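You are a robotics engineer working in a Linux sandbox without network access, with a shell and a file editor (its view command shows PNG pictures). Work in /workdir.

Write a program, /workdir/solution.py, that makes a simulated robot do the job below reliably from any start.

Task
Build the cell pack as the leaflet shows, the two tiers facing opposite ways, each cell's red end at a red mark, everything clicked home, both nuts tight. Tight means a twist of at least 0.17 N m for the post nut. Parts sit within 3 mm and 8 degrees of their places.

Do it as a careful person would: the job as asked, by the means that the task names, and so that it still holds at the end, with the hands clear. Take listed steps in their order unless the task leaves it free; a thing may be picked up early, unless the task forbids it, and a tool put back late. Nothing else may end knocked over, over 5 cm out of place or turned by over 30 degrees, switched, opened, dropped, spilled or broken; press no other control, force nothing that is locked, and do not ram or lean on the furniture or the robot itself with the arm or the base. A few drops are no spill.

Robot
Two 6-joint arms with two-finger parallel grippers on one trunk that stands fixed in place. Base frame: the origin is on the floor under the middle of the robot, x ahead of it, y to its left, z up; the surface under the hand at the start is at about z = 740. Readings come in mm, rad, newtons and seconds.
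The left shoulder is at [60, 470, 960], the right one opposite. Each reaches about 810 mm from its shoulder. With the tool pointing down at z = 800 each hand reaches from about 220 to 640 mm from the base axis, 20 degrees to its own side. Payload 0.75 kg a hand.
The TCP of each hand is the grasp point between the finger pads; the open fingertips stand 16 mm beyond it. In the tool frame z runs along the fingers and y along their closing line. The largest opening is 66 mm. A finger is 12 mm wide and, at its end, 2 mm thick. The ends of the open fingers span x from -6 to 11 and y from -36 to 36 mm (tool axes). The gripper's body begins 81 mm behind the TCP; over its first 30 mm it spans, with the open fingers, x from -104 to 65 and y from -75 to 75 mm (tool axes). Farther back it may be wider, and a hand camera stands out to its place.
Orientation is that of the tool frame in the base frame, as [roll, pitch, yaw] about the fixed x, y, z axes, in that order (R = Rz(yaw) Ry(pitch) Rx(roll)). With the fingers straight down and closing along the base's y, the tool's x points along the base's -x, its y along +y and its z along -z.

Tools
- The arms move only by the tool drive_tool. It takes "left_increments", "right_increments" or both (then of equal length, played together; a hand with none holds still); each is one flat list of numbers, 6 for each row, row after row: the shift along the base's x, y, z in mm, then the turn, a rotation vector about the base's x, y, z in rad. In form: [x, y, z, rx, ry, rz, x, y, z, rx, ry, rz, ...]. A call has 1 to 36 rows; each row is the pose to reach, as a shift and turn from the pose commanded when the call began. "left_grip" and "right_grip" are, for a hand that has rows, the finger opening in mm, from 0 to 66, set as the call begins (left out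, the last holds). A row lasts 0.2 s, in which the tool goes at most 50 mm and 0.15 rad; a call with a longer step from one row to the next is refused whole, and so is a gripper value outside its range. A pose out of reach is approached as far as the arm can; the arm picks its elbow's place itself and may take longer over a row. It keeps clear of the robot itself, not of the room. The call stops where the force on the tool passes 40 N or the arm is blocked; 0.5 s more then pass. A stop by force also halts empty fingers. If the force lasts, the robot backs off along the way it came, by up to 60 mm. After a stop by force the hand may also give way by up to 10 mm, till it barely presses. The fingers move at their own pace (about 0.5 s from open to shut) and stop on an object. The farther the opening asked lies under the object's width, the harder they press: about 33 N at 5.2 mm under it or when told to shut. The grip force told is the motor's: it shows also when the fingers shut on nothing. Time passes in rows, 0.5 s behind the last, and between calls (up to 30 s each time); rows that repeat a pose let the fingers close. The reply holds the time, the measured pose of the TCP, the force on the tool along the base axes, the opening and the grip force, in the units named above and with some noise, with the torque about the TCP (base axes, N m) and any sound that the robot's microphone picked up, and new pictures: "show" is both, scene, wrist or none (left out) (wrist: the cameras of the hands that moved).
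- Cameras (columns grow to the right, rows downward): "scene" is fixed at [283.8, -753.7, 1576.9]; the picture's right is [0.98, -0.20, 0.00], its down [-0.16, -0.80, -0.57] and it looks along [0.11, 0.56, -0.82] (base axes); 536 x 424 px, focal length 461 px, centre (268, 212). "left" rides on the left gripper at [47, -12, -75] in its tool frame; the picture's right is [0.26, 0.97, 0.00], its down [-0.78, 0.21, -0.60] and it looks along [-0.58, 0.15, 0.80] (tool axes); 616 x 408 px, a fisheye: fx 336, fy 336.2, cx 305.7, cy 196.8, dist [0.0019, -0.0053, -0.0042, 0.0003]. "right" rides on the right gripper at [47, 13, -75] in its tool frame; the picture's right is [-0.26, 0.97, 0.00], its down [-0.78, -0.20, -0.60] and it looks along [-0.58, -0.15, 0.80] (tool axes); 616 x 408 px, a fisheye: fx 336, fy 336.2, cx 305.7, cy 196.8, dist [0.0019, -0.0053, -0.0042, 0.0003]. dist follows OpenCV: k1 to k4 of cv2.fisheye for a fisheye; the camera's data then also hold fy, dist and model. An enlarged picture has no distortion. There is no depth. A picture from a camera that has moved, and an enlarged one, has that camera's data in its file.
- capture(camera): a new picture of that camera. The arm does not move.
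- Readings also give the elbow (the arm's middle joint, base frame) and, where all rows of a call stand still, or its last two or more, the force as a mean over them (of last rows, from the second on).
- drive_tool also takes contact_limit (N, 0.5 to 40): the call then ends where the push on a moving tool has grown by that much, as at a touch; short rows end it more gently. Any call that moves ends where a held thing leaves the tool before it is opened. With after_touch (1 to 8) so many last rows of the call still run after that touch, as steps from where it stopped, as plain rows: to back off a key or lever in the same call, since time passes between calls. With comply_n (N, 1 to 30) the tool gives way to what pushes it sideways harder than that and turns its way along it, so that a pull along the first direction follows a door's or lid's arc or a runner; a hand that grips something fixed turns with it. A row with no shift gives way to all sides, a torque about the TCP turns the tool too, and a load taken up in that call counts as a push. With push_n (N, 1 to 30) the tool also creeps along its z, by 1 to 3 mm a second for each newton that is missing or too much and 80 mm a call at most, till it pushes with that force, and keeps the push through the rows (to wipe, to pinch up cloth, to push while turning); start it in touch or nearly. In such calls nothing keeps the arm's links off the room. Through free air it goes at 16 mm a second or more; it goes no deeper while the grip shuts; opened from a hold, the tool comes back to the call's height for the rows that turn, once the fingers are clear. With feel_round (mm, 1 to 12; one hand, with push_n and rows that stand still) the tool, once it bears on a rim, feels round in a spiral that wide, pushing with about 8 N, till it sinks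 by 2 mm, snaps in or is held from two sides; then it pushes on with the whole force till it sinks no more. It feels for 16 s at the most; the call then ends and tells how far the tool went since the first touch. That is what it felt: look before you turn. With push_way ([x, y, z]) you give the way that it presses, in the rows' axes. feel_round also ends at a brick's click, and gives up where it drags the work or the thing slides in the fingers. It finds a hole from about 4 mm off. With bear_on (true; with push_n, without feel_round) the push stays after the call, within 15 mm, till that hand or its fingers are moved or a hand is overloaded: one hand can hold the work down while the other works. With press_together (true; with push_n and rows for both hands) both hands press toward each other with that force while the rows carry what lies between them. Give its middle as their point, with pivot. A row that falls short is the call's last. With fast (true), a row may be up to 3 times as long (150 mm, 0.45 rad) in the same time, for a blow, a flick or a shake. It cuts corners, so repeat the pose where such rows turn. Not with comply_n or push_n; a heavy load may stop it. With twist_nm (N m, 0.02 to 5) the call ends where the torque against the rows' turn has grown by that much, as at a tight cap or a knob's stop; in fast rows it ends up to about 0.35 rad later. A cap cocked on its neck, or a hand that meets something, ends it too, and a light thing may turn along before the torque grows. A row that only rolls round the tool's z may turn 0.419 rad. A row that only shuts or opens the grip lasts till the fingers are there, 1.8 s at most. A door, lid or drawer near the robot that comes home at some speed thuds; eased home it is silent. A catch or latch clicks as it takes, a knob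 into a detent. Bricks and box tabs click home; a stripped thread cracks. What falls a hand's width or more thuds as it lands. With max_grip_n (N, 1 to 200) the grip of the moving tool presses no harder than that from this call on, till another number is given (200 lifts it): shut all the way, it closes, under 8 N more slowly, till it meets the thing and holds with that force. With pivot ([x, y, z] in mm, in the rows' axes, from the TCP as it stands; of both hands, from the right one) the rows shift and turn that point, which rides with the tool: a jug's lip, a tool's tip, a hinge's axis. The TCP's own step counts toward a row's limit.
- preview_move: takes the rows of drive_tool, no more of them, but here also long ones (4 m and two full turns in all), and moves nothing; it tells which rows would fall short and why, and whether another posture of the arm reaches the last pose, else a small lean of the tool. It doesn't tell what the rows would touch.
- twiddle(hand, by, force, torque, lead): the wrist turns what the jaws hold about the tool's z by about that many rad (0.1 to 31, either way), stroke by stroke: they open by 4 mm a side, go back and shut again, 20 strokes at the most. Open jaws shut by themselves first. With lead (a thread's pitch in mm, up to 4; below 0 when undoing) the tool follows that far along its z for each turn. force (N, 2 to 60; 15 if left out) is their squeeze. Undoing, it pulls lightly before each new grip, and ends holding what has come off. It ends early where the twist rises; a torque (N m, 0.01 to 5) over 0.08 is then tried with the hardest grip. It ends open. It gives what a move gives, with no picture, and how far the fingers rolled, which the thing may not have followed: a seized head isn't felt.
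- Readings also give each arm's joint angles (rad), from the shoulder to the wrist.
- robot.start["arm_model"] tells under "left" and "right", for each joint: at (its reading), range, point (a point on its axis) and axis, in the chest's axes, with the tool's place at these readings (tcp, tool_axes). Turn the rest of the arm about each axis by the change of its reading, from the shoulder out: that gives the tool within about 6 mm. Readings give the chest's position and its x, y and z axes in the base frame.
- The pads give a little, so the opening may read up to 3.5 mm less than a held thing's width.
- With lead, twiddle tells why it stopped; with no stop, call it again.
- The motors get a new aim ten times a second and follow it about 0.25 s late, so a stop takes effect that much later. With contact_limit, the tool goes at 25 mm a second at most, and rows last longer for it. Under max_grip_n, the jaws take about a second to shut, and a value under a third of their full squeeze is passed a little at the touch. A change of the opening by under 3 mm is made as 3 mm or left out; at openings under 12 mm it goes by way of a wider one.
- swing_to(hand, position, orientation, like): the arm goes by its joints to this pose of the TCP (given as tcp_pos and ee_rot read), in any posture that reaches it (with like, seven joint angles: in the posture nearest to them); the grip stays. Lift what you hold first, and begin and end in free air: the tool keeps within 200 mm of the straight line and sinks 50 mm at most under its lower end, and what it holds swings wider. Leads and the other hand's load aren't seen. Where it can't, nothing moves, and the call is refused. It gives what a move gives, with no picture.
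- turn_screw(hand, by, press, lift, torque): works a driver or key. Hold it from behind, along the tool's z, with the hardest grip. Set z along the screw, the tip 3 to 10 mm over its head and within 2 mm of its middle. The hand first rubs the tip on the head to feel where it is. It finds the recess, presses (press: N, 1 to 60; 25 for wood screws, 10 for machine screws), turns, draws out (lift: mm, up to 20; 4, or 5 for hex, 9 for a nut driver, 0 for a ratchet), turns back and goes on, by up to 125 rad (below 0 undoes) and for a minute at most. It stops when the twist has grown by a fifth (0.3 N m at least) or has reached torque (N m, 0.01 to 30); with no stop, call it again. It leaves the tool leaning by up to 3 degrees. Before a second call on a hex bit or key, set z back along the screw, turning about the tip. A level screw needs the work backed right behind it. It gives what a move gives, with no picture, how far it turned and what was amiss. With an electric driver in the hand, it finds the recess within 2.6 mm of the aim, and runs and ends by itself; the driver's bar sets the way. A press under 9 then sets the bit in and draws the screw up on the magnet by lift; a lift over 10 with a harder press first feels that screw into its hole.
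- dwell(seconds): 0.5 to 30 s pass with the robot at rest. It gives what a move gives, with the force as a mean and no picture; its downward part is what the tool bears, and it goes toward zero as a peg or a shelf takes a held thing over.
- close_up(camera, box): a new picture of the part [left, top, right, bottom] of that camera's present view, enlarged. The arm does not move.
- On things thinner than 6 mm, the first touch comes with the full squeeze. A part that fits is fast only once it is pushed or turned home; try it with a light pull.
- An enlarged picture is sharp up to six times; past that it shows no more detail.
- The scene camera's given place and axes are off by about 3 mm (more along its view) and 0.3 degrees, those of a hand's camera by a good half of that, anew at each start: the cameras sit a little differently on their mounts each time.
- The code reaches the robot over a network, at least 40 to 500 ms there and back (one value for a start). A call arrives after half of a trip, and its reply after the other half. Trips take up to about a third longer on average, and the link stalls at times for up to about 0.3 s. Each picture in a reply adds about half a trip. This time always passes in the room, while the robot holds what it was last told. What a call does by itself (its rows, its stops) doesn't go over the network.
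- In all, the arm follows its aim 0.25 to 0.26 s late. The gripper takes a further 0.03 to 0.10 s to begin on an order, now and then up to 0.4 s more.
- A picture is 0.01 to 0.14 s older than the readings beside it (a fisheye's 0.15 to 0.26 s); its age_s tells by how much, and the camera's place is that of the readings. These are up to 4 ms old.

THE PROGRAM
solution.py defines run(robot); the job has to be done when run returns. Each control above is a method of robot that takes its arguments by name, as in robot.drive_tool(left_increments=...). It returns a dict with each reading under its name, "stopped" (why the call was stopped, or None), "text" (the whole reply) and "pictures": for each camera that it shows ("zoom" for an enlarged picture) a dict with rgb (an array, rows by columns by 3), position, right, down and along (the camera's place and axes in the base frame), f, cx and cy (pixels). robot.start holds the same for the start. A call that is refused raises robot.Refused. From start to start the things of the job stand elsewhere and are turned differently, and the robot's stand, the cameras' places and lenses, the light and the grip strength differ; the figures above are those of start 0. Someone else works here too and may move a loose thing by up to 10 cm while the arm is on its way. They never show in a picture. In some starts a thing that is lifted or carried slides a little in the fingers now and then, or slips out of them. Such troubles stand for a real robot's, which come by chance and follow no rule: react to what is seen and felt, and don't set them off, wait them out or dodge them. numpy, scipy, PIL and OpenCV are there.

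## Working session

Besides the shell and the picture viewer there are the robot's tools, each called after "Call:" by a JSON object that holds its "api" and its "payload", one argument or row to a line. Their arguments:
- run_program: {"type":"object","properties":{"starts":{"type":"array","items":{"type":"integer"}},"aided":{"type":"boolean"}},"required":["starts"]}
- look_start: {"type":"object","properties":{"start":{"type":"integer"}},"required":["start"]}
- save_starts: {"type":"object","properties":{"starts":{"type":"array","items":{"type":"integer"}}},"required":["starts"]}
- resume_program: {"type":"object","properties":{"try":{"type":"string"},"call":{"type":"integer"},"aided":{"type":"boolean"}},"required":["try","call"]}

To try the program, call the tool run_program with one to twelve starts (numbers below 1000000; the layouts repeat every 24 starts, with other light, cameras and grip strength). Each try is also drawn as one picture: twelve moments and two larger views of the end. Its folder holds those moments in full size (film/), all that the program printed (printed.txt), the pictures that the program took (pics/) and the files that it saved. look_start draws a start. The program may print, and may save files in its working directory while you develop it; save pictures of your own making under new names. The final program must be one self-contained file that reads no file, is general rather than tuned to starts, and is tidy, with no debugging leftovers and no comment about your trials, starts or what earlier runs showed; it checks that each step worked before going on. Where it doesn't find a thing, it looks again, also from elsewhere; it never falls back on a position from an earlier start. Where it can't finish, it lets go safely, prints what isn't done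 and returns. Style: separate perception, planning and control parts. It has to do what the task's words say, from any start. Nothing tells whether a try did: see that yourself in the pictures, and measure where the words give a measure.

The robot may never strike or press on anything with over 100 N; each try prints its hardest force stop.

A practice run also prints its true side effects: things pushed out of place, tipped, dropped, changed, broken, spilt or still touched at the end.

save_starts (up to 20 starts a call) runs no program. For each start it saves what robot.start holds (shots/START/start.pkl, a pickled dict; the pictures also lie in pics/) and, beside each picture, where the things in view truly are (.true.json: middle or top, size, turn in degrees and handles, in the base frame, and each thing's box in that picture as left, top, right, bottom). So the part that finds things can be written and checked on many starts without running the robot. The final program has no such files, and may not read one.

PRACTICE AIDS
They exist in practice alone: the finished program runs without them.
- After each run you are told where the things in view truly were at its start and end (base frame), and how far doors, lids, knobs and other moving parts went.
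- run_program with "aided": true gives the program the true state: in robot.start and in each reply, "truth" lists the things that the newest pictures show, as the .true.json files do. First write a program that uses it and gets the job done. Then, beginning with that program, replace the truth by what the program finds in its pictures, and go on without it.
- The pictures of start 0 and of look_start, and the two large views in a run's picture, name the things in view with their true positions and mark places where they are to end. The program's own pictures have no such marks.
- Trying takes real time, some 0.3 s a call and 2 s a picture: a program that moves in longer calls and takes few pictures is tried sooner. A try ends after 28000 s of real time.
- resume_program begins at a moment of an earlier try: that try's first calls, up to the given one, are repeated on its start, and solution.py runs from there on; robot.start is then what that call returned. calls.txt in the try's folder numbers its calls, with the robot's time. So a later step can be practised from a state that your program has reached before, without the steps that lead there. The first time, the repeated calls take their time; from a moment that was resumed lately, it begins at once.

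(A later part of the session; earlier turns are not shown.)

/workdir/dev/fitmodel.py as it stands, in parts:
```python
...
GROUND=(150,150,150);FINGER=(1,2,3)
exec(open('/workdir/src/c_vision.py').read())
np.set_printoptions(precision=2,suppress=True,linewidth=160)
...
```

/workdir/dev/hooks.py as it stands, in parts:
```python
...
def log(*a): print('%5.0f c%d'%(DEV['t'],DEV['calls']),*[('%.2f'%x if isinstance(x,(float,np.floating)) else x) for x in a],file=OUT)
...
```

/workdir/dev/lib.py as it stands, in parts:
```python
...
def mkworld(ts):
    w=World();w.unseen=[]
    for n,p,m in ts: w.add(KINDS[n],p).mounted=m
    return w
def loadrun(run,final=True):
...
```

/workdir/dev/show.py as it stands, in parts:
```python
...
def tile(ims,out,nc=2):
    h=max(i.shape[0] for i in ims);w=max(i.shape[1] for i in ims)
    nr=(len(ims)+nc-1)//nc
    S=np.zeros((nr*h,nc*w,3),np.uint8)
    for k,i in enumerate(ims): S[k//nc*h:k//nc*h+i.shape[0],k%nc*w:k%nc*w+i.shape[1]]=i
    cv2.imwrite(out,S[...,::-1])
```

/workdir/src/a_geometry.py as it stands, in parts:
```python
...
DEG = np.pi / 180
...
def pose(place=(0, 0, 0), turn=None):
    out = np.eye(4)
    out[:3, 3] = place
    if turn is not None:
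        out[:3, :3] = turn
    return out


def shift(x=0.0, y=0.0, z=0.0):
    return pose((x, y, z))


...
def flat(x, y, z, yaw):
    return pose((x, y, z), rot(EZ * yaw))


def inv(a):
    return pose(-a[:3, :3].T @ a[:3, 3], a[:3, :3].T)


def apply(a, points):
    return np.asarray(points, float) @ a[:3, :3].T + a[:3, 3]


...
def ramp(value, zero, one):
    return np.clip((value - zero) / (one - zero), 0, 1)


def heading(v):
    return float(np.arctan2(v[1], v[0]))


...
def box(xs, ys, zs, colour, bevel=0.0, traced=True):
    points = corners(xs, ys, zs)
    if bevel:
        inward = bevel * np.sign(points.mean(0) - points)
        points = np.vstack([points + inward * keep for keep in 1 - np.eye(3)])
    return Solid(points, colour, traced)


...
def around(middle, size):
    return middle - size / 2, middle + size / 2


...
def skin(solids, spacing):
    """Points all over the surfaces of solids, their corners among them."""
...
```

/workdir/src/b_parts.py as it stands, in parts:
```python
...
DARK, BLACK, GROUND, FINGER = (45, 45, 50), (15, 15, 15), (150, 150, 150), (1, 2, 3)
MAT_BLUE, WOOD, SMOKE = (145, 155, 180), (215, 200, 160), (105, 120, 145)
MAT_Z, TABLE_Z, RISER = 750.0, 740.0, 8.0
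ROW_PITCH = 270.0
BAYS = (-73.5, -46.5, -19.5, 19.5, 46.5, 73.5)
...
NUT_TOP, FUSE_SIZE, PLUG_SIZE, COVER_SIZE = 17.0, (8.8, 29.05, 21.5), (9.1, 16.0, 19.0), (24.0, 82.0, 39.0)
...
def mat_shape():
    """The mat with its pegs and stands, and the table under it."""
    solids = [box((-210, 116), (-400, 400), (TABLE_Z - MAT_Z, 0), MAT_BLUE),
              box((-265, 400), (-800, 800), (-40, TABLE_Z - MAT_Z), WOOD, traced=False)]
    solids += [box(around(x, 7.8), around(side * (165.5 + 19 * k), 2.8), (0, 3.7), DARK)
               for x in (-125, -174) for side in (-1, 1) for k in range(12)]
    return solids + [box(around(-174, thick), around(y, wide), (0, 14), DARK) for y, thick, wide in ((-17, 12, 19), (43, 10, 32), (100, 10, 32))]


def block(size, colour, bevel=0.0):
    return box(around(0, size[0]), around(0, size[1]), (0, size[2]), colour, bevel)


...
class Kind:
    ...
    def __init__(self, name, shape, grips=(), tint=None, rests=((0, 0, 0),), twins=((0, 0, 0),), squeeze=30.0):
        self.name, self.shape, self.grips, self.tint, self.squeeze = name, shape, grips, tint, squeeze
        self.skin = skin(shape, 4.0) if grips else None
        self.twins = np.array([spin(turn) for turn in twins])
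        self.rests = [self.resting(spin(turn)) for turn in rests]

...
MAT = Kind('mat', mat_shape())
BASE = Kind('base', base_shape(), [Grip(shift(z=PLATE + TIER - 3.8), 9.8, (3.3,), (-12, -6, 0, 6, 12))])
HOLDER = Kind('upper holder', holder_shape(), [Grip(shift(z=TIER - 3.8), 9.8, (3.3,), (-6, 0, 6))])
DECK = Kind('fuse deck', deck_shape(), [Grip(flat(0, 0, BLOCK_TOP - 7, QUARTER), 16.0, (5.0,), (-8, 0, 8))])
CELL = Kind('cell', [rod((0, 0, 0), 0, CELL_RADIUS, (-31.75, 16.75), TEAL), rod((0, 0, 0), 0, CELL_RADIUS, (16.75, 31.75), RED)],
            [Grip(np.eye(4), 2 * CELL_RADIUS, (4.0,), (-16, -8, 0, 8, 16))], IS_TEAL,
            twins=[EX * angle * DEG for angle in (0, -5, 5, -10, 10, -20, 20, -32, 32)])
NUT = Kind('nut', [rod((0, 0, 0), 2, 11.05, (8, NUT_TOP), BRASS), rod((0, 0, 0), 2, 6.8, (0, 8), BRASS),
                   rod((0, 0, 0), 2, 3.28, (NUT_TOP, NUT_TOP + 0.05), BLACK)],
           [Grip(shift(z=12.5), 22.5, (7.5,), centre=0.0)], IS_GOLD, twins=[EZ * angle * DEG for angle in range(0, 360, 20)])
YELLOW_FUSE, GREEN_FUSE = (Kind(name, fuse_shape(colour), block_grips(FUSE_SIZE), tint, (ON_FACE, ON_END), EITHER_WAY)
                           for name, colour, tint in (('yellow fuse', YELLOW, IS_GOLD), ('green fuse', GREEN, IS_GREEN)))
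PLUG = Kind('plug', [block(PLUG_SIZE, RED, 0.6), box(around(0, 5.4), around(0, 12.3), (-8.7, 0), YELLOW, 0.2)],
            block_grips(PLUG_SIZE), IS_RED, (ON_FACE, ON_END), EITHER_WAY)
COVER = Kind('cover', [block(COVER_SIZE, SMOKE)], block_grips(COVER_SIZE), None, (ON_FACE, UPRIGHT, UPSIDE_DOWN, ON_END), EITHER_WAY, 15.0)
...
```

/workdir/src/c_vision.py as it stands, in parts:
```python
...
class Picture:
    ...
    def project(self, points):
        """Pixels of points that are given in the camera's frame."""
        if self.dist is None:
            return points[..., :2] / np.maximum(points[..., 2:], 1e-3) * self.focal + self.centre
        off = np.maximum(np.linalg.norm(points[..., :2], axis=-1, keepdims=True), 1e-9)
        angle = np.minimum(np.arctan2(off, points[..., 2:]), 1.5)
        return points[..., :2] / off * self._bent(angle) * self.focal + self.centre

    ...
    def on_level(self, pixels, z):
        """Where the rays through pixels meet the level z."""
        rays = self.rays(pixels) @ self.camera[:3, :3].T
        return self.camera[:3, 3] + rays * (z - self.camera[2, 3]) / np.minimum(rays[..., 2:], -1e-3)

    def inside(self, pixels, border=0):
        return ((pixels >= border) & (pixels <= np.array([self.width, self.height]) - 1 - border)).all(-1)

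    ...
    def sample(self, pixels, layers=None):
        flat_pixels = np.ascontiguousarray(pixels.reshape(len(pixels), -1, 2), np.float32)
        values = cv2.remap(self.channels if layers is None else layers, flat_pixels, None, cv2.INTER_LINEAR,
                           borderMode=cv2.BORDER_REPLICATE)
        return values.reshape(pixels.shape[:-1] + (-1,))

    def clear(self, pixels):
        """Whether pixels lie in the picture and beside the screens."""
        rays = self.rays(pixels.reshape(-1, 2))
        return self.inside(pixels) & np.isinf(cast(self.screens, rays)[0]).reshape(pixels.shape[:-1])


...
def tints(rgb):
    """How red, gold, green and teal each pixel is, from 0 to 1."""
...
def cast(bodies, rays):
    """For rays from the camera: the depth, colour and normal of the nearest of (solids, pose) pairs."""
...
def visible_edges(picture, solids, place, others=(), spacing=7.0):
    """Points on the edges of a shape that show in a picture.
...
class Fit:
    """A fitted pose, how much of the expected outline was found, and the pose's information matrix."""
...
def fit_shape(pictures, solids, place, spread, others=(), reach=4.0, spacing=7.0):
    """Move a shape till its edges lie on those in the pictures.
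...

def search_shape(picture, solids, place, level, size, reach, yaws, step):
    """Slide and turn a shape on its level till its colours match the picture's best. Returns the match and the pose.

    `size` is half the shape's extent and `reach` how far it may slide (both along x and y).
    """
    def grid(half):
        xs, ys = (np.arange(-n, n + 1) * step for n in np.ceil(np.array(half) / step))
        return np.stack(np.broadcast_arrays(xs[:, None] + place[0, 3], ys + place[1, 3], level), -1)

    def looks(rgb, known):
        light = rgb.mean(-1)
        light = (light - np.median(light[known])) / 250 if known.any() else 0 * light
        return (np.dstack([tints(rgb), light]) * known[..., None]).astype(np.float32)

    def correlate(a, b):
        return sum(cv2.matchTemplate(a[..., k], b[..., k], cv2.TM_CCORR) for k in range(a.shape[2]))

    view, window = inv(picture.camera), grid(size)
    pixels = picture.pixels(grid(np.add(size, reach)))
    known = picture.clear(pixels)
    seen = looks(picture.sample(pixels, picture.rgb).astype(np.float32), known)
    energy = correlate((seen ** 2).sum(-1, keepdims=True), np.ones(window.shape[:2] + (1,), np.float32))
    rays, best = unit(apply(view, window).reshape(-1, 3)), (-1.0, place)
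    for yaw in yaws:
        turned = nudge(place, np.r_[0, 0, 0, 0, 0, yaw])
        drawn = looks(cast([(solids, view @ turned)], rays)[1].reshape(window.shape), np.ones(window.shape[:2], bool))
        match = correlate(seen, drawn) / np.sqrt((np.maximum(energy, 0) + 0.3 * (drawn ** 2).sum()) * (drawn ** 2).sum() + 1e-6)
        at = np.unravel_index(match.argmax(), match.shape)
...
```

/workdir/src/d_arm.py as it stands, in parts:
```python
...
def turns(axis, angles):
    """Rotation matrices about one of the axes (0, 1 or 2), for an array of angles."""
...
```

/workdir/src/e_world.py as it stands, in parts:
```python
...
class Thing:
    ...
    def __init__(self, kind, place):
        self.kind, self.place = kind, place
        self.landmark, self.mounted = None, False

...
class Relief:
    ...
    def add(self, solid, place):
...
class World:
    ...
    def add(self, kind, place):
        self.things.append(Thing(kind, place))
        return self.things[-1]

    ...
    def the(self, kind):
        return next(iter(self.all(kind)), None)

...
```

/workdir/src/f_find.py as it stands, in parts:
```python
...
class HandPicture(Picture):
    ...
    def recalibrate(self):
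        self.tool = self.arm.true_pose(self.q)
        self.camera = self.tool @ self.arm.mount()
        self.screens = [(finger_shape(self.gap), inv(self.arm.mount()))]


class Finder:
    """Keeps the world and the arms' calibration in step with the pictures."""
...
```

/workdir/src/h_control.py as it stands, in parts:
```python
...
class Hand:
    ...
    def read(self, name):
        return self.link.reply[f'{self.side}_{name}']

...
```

View /workdir/v/a.png

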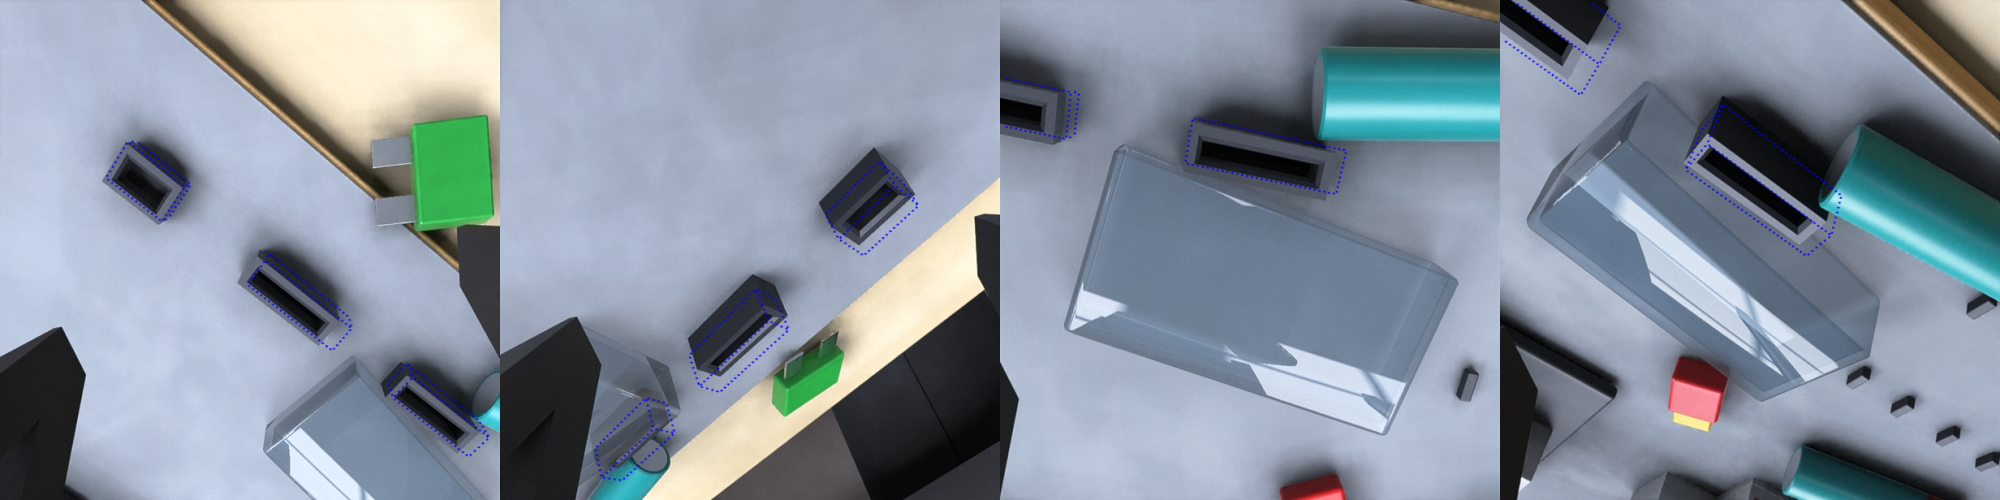

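```bash
cd /workdir; python3 - <<'E'
s=open('src/b_parts.py').read()
a=s.index("    solids = [box((-210, 116)");b=s.index("def block(size")
s=s[:a]+'''    solids = [box(*MAT_SPAN, (TABLE_Z - MAT_Z, 0), MAT_BLUE), box(*TABLE_SPAN, (-40, TABLE_Z - MAT_Z), WOOD)]
    solids += [box(around(x, 7.8), around(side * (166 + 19 * k), 2.8), (0, 3.7), DARK)
               for x in (-125.2, -173.5) for side in (-1, 1) for k in range(12)]
    stands = ((-15.5, 12.5, 19.5, 10), (42, 9.6, 32.5, 13), (100.5, 9.6, 32.5, 13))
    return solids + [box(around(-173, thick), around(y, wide), (0, high), DARK) for y, thick, wide, high in stands]


'''+s[b:]
s=s.replace("ROW_PITCH = 270.0","ROW_PITCH, MAT_SPAN, TABLE_SPAN = 270.0, ((-206.5, 118.5), (-399.5, 399.5)), ((-272, 400), (-750, 750))")
open('src/b_parts.py','w').write(s)

s=open('src/c_vision.py').read()
s=s.replace('''    def clear(self, pixels):
        """Whether pixels lie in the picture and beside the screens."""
        rays = self.rays(pixels.reshape(-1, 2))
        return self.inside(pixels) & np.isinf(cast(self.screens, rays)[0]).reshape(pixels.shape[:-1])
''','''    def clear(self, pixels, others=()):
        """Whether pixels lie in the picture, beside the screens and beside other (solids, pose) pairs."""
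        bodies = self.screens + [(solids, inv(self.camera) @ place) for solids, place in others]
        return self.inside(pixels) & np.isinf(cast(bodies, self.rays(pixels.reshape(-1, 2)))[0]).reshape(pixels.shape[:-1])

    def scale(self, point):
        """Pixels for each mm at a point."""
        return self.focal[0] / np.linalg.norm(point - self.camera[:3, 3])

    def silhouette(self, solids, place, margin):
        """A mask of the pixels on a shape or within a margin (mm) of it."""
        mask = np.zeros((self.height, self.width), np.uint8)
        for solid in solids:
            ends = solid.edges[:, :2]
            points = apply(place, np.linspace(ends[:, 0], ends[:, 1], int(solid.radius / 12) + 2).reshape(-1, 3))
            points = points[(points - self.camera[:3, 3]) @ self.camera[:3, 2] > 10]
            if len(points):
                outline = cv2.convexHull(np.clip(self.pixels(points), -2000, 3000).round().astype(np.int32))
                cv2.fillConvexPoly(mask, outline, 1)
                if margin:
                    cv2.polylines(mask, [outline], True, 1, int(2 * margin * self.scale(points.mean(0))) + 1)
        return mask > 0
''')
s=s.replace("def search_shape(picture, solids, place, level, size, reach, yaws, step):","def search_shape(picture, solids, place, level, size, reach, yaws, step, others=()):")
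s=s.replace("known = picture.clear(pixels)","known = picture.clear(pixels, others)")
s=s.replace("`reach` how far it may slide (both along x and y).","`reach` how far it may slide (both along x and y). `others` are left out of the picture.")
s+='''

def crisp_edges(picture):
    """For each pixel the slope of the logarithm of its warm light, at a fine scale and at a coarse one."""
    light = np.log(picture.rgb.astype(np.float32) @ np.float32([0.65, 0.35, 0]) + 20)
    return np.dstack([cv2.GaussianBlur(light, (0, 0), blur) for blur in (0.8, 2.4)])


def edge_field(picture, shown, grid):
    """On a level grid, how crisp an edge the picture has and its doubled angle, as a vector; and how well each point shows."""
    pixels = picture.pixels(grid)
    known = picture.inside(pixels, 4) & (picture.sample(pixels, shown.astype(np.float32))[..., 0] > 0.99)
    down, across = np.gradient(picture.sample(pixels, crisp_edges(picture)), axis=(0, 1))
    fine, coarse = np.moveaxis(down ** 2 + across ** 2, -1, 0)
    noise = 6 * np.median(fine[known]) if known.any() else 1.0
    crisp = np.maximum(fine - coarse, 0) / (fine + noise) / (fine + 1e-12)
    field = np.dstack([down[..., 0] ** 2 - across[..., 0] ** 2, 2 * down[..., 0] * across[..., 0]]) * crisp[..., None]
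    worth = known * ramp(np.linalg.norm(grid - picture.camera[:3, 3], axis=-1), 450, 250)
    return (field * worth[..., None]).astype(np.float32), worth.astype(np.float32)


def outline_template(sizes, yaw, step):
    """The edge field of a rectangle."""
    half = int(np.hypot(*sizes) / 2 / step) + 3
    points = np.stack(np.mgrid[-half:half + 1, -half:half + 1], -1) * step @ turns(2, yaw)[:2, :2]
    beyond = np.abs(points) - np.array(sizes) / 2 + 0.5
    sides = np.exp(-(beyond / 1.5) ** 2) * (beyond[..., ::-1] < 0)
    sides /= np.sqrt(sides.sum((0, 1)))
    weight = (sides[..., 0] - sides[..., 1]) / sides.sum()
    return (weight[..., None] * [np.cos(2 * yaw), np.sin(2 * yaw)]).astype(np.float32)
'''
open('src/c_vision.py','w').write(s)

s=open('src/f_find.py').read()
s+='''
    def ground(self, point):
        """The level of the mat or the table under a point."""
        x, y, _ = apply(inv(self.world.the(MAT).place), point)
        return MAT_Z if MAT_SPAN[0][0] < x < MAT_SPAN[0][1] and abs(y) < MAT_SPAN[1][1] else TABLE_Z

    def on_table(self, points, margin=0):
        x, y, _ = np.moveaxis(apply(inv(self.world.the(MAT).place), points), -1, 0)
        return (x > TABLE_SPAN[0][0] - margin) & (x < MAT_SPAN[0][1]) & (np.abs(y) < TABLE_SPAN[1][1]) & ((y > -440) | (x < -20))

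    def neighbours(self, point, without=()):
        """The bodies that may hide something at a point or lie behind it."""
        return [(thing.kind.shape, thing.place) for thing in self.world.things if thing not in without
                and thing.kind is not COVER and np.linalg.norm(thing.middle - point) < 80 + thing.kind.shape[0].radius]

    def refit(self, picture, kind, place, without=(), reach=3.0):
        """Fit a small part near a pose. The fit's share is lessened where the part's tint is missing."""
        others = self.neighbours(place[:3, 3], without)
        spread = [5, 5, 3, 0.15, 0.15, 0.15]
        fit = fit_shape([picture], kind.shape, place, spread, others, reach, spacing=5)
        fit.share *= min(1.0, 1.3 * self.tinted_share(picture, kind, fit.place, others)[0])
        return fit

    def tinted_share(self, picture, kind, place, others):
        """Of a part's body, the share of what shows that has its tint, and the share that shows."""
        points = apply(place, kind.core)
        pixels, view = picture.pixels(points), inv(picture.camera)
        hidden = cast(picture.screens + [(solids, view @ at) for solids, at in others], picture.rays(pixels))[0]
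        shows = picture.inside(pixels, 3) & (hidden > np.linalg.norm(points - picture.camera[:3, 3], axis=1) - 1)
        if kind.tint is None or not shows.any():
            return 1.0, shows.mean()
        return float(tints(picture.sample(pixels[shows], picture.rgb)[None])[..., kind.tint].mean()), shows.mean()

    def identify(self, picture, kind, pixel):
        """The best fit of a kind of part to the patch of colour at a pixel."""
        ground = self.ground(picture.on_level(pixel, MAT_Z))
        point = picture.on_level(pixel, ground + 10)
        nearby = [body for body in self.neighbours(point) if body[0] is not MAT.shape]
        size, fits = kind.shape[0].radius + 14, []
        for rest in kind.rests:
            yaws = [0] if kind is NUT else np.arange(0, 360, 15) * DEG
            guess = search_shape(picture, kind.shape, shift(*point[:2], ground) @ rest, ground + 10, (size, size), (22, 22), yaws, 1.5, nearby)[1]
            middle = apply(guess, kind.shape[0].middle)
            for turn in (0,) if kind in (NUT, CELL) else (0, np.pi):
                fits.append(self.refit(picture, kind, flat(*middle, turn) @ shift(*-middle) @ guess))
                fits[-1].share *= 1 if rest is kind.rests[0] else 0.9
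        best = max(fits, key=lambda fit: fit.share)
        return self.refit(picture, kind, best.place, reach=1.5)

    def scan(self, picture):
        """Refit the coloured loose parts that a picture shows, forget those that are gone and add those that are new."""
        world, free = self.world, np.ones((picture.height, picture.width), bool)
        for thing in list(world.things):
            if thing.kind.tint is not None and not thing.mounted and picture.scale(thing.middle) > 0.9:
                tinted, shows = self.tinted_share(picture, thing.kind, thing.place, self.neighbours(thing.middle, [thing]))
                fit = self.refit(picture, thing.kind, thing.place, [thing]) if shows > 0.6 else Fit(thing.place)
                if fit.share > 0.5 and fit.share * fit.count > thing.evidence:
                    thing.place, thing.evidence = fit.place, fit.share * fit.count
                elif shows > 0.6 and fit.share < 0.4 and tinted < 0.3:
                    world.things.remove(thing)
                    continue
            if thing.kind not in (MAT, COVER):
                free &= ~picture.silhouette(thing.kind.shape, thing.place, 3.0)
        tint = tints(picture.rgb)
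        pixels = np.argwhere(free & (tint.max(2) > 0.5))[:, ::-1]
        points = picture.on_level(pixels, MAT_Z + 5)
        usable = pixels[picture.clear(pixels) & self.on_table(points, 30) & (np.linalg.norm(points - picture.camera[:3, 3], axis=1) < 380)]
        free[:] = False
        free[usable[:, 1], usable[:, 0]] = True
        for kinds in ((CELL,), (PLUG,), (GREEN_FUSE,), (YELLOW_FUSE, NUT)):
            while True:
                _, labels, sizes, middles = cv2.connectedComponentsWithStats((free & (tint[..., kinds[0].tint] > 0.5)).astype(np.uint8))
                k = 1 + sizes[1:, 4].argmax() if len(sizes) > 1 else 0
                if not k or sizes[k, 4] < (300 if CELL in kinds else 110) * picture.scale(picture.on_level(middles[k], MAT_Z)) ** 2:
                    break
                fit, kind = max(((self.identify(picture, kind, middles[k]), kind) for kind in kinds), key=lambda pair: pair[0].share)
                covered = picture.silhouette(kind.shape, fit.place, 3.0)
                if fit.share > 0.55 and self.tinted_share(picture, kind, fit.place, [])[1] > 0.6 and (covered & (labels == k)).any():
                    world.add(kind, fit.place).evidence = fit.share * fit.count
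                    free &= ~covered
                else:
                    free &= labels != k

    def search_cover(self, pictures, middle, reach):
        """The likeliest poses of the clear cover within a reach of a point: where its top's and its foot's outlines show together."""
        step, mat, masks = 1.5, self.world.the(MAT), []
        xs, ys = (middle[k] + np.arange(-reach[k] - 50, reach[k] + 50, step) for k in (0, 1))
        rim = [box(*spans, (-10, 0), DARK) for k in (0, 1) for end in MAT_SPAN[k]
               for spans in [(around(end, 1), MAT_SPAN[1]) if k == 0 else (MAT_SPAN[0], around(end, 1))]]
        for picture in pictures:
            pixels = np.stack(np.meshgrid(np.arange(0, picture.width, 4), np.arange(0, picture.height, 4)), -1)
            shown = picture.clear(pixels) & self.on_table(picture.on_level(pixels, TABLE_Z), -4)
            shown = cv2.erode(cv2.resize(shown.astype(np.uint8), (picture.width, picture.height)), np.ones((9, 9), np.uint8)) > 0
            for thing in self.world.things:
                if thing.kind is not COVER:
                    shown &= ~picture.silhouette(thing.kind.shape[2:] if thing is mat else thing.kind.shape, thing.place, 3.5)
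            masks.append(shown)

        @lru_cache(maxsize=None)
        def field(level):
            grid = np.stack(np.broadcast_arrays(xs[:, None], ys, level), -1)
            fields, worths = zip(*(edge_field(picture, shown, grid) for picture, shown in zip(pictures, masks)))
            return sum(fields) / (sum(worths) + 0.7)[..., None]

        found = []
        for rest in COVER.rests[:2] + COVER.rests[3:]:
            sizes = np.abs(rest[:3, :3]) @ COVER_SIZE
            for ground in (MAT_Z, TABLE_Z):
                both, best = field(ground + sizes[2]) + 0.7 * field(ground), (-1, None)
                for yaw in np.arange(0, 180, 4) * DEG:
                    template = outline_template(sizes[:2], yaw, step)
                    match = sum(cv2.filter2D(both[..., k], -1, template[..., k], borderType=cv2.BORDER_CONSTANT) for k in (0, 1))
                    row, column = np.unravel_index(match.argmax(), match.shape)
                    if match[row, column] > best[0]:
                        best = float(match[row, column]), flat(xs[row], ys[column], ground, yaw) @ rest
                found.append(best)
        return sorted(found, key=lambda pair: -pair[0])
'''
s=s.replace('''        rim = [box(*spans, (-10, 0), DARK) for k in (0, 1) for end in MAT_SPAN[k]
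               for spans in [(around(end, 1), MAT_SPAN[1]) if k == 0 else (MAT_SPAN[0], around(end, 1))]]
''','')
open('src/f_find.py','w').write(s)
s=open('src/b_parts.py').read()
s=s.replace("        self.skin = skin(shape, 4.0) if grips else None\n","""        self.skin = skin(shape, 4.0) if grips else None
        self.core = shape[0].middle + 0.7 * (skin(shape[:1], shape[0].radius / 4) - shape[0].middle)
""")
open('src/b_parts.py','w').write(s)
s=open('src/e_world.py').read()
s=s.replace("self.landmark, self.mounted = None, False","self.landmark, self.mounted, self.evidence = None, False, 0.0")
open('src/e_world.py','w').write(s)
E
cat >> dev/lib.py <<'E'
def truth_of(run,when='start'):
    pass
def draw(p,W,scale=1,skip=()):
    im=cv2.resize(p.rgb,None,fx=scale,fy=scale,interpolation=cv2.INTER_CUBIC) if scale!=1 else p.rgb.copy();v=inv(p.camera)
    for t in W.things:
        if t.kind is MAT or t.kind in skip: continue
        pts,n,ch=visible_edges(p,t.kind.shape,v@t.place,p.screens,5)
        for u in (p.project(apply(v@t.place,pts))+.5)*scale-.5: cv2.circle(im,tuple(np.round(u*16).astype(int)),10,(255,0,255) if t.kind is NUT else (0,0,255),-1,cv2.LINE_AA,4)
    return im
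def desc(t): return '%s(%.0f %.0f %.0f y%.0f e%.0f)'%(t.kind.name[:4],*t.middle,heading(t.place[:,0 if t.kind in(CELL,NUT,BASE,HOLDER,DECK,MAT) else 1])/DEG,t.evidence)
E
cat > dev/t4.py <<'E'
exec(open('/workdir/dev/lib.py').read())
import time
ims=[]
for r in('016_start16','016_start13'):
    A,pics,W=loadrun(r)
    for side in A: A[side].errors=[p for p in pics[:18] if p.side==side][-1].errors
    W=mkworld(pics[17].world);F=Finder(W,list(A.values()))
    for p in pics: p.recalibrate()
    t0=time.time()
    for p in pics[-7:]: F.scan(p)
    print('%.1f s'%(time.time()-t0),len(W.things),*[desc(t) for t in W.things[4:]]);t0=time.time()
    C=F.search_cover(pics[-7:],apply(W.the(MAT).place,(-150,0,0)),(120,500))
    print('%.1f s'%(time.time()-t0),[(round(m,2),p[:3,3].round().tolist()) for m,p in C])
    W.add(COVER,C[0][1]);ims+=[draw(p,W,1,(BASE,HOLDER,DECK)) for p in pics[-6:-3]]
tile(ims,'v/a.png',3)
E
python3 dev/t4.py
```

```text
4.6 s 23 cell(494 232 757 y48 e50) cell(375 259 748 y-179 e34) cell(429 58 759 y-0 e31) cell(357 184 749 y-77 e30) cell(445 96 759 y-179 e48) gree(419 231 754 y171 e54) cell(432 16 758 y-1 e42) plug(451 -303 755 y-79 e24) nut(343 -208 752 y-0 e25) nut(338 -288 752 y-0 e22) cell(445 -334 758 y180 e56) cell(428 -371 759 y-2 e48) cell(428 -448 759 y179 e35) cell(428 -410 759 y179 e36) cell(340 -525 749 y80 e55) yell(514 -366 753 y-176 e30) cell(508 -505 759 y-75 e37) plug(460 -448 754 y179 e6) plug(460 -409 754 y178 e7)
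6.2 s [(0.29, [338.0, -36.0, 752.0]), (0.23, [340.0, -31.0, 762.0]), (0.18, [367.0, -40.0, 740.0]), (0.17, [389.0, -111.0, 791.0]), (0.16, [365.0, -40.0, 750.0]), (0.14, [386.0, -102.0, 781.0])]
4.3 s 23 cell(394 176 758 y0 e45) cell(392 399 749 y-151 e39) cell(436 138 759 y-179 e41) plug(405 213 754 y0 e12) cell(435 213 761 y-180 e42) cell(436 64 760 y-12 e37) cell(329 65 749 y75 e25) plug(499 113 756 y133 e17) gree(387 -107 754 y-29 e16) nut(330 -195 752 y0 e33) cell(433 -289 758 y-180 e46) cell(434 -329 759 y3 e49) cell(329 -350 748 y-88 e40) cell(417 -366 759 y180 e37) cell(316 -455 749 y30 e31) nut(497 -269 763 y0 e14) cell(485 -442 760 y96 e38) plug(449 -365 754 y179 e8) yell(483 -372 753 y-146 e41)
6.1 s [(0.27, [470.0, -171.0, 752.0]), (0.27, [468.0, -173.0, 762.0]), (0.14, [457.0, -166.0, 740.0]), (0.14, [376.0, -11.0, 791.0]), (0.14, [353.0, -40.0, 750.0]), (0.13, [377.0, -4.0, 781.0])]
```

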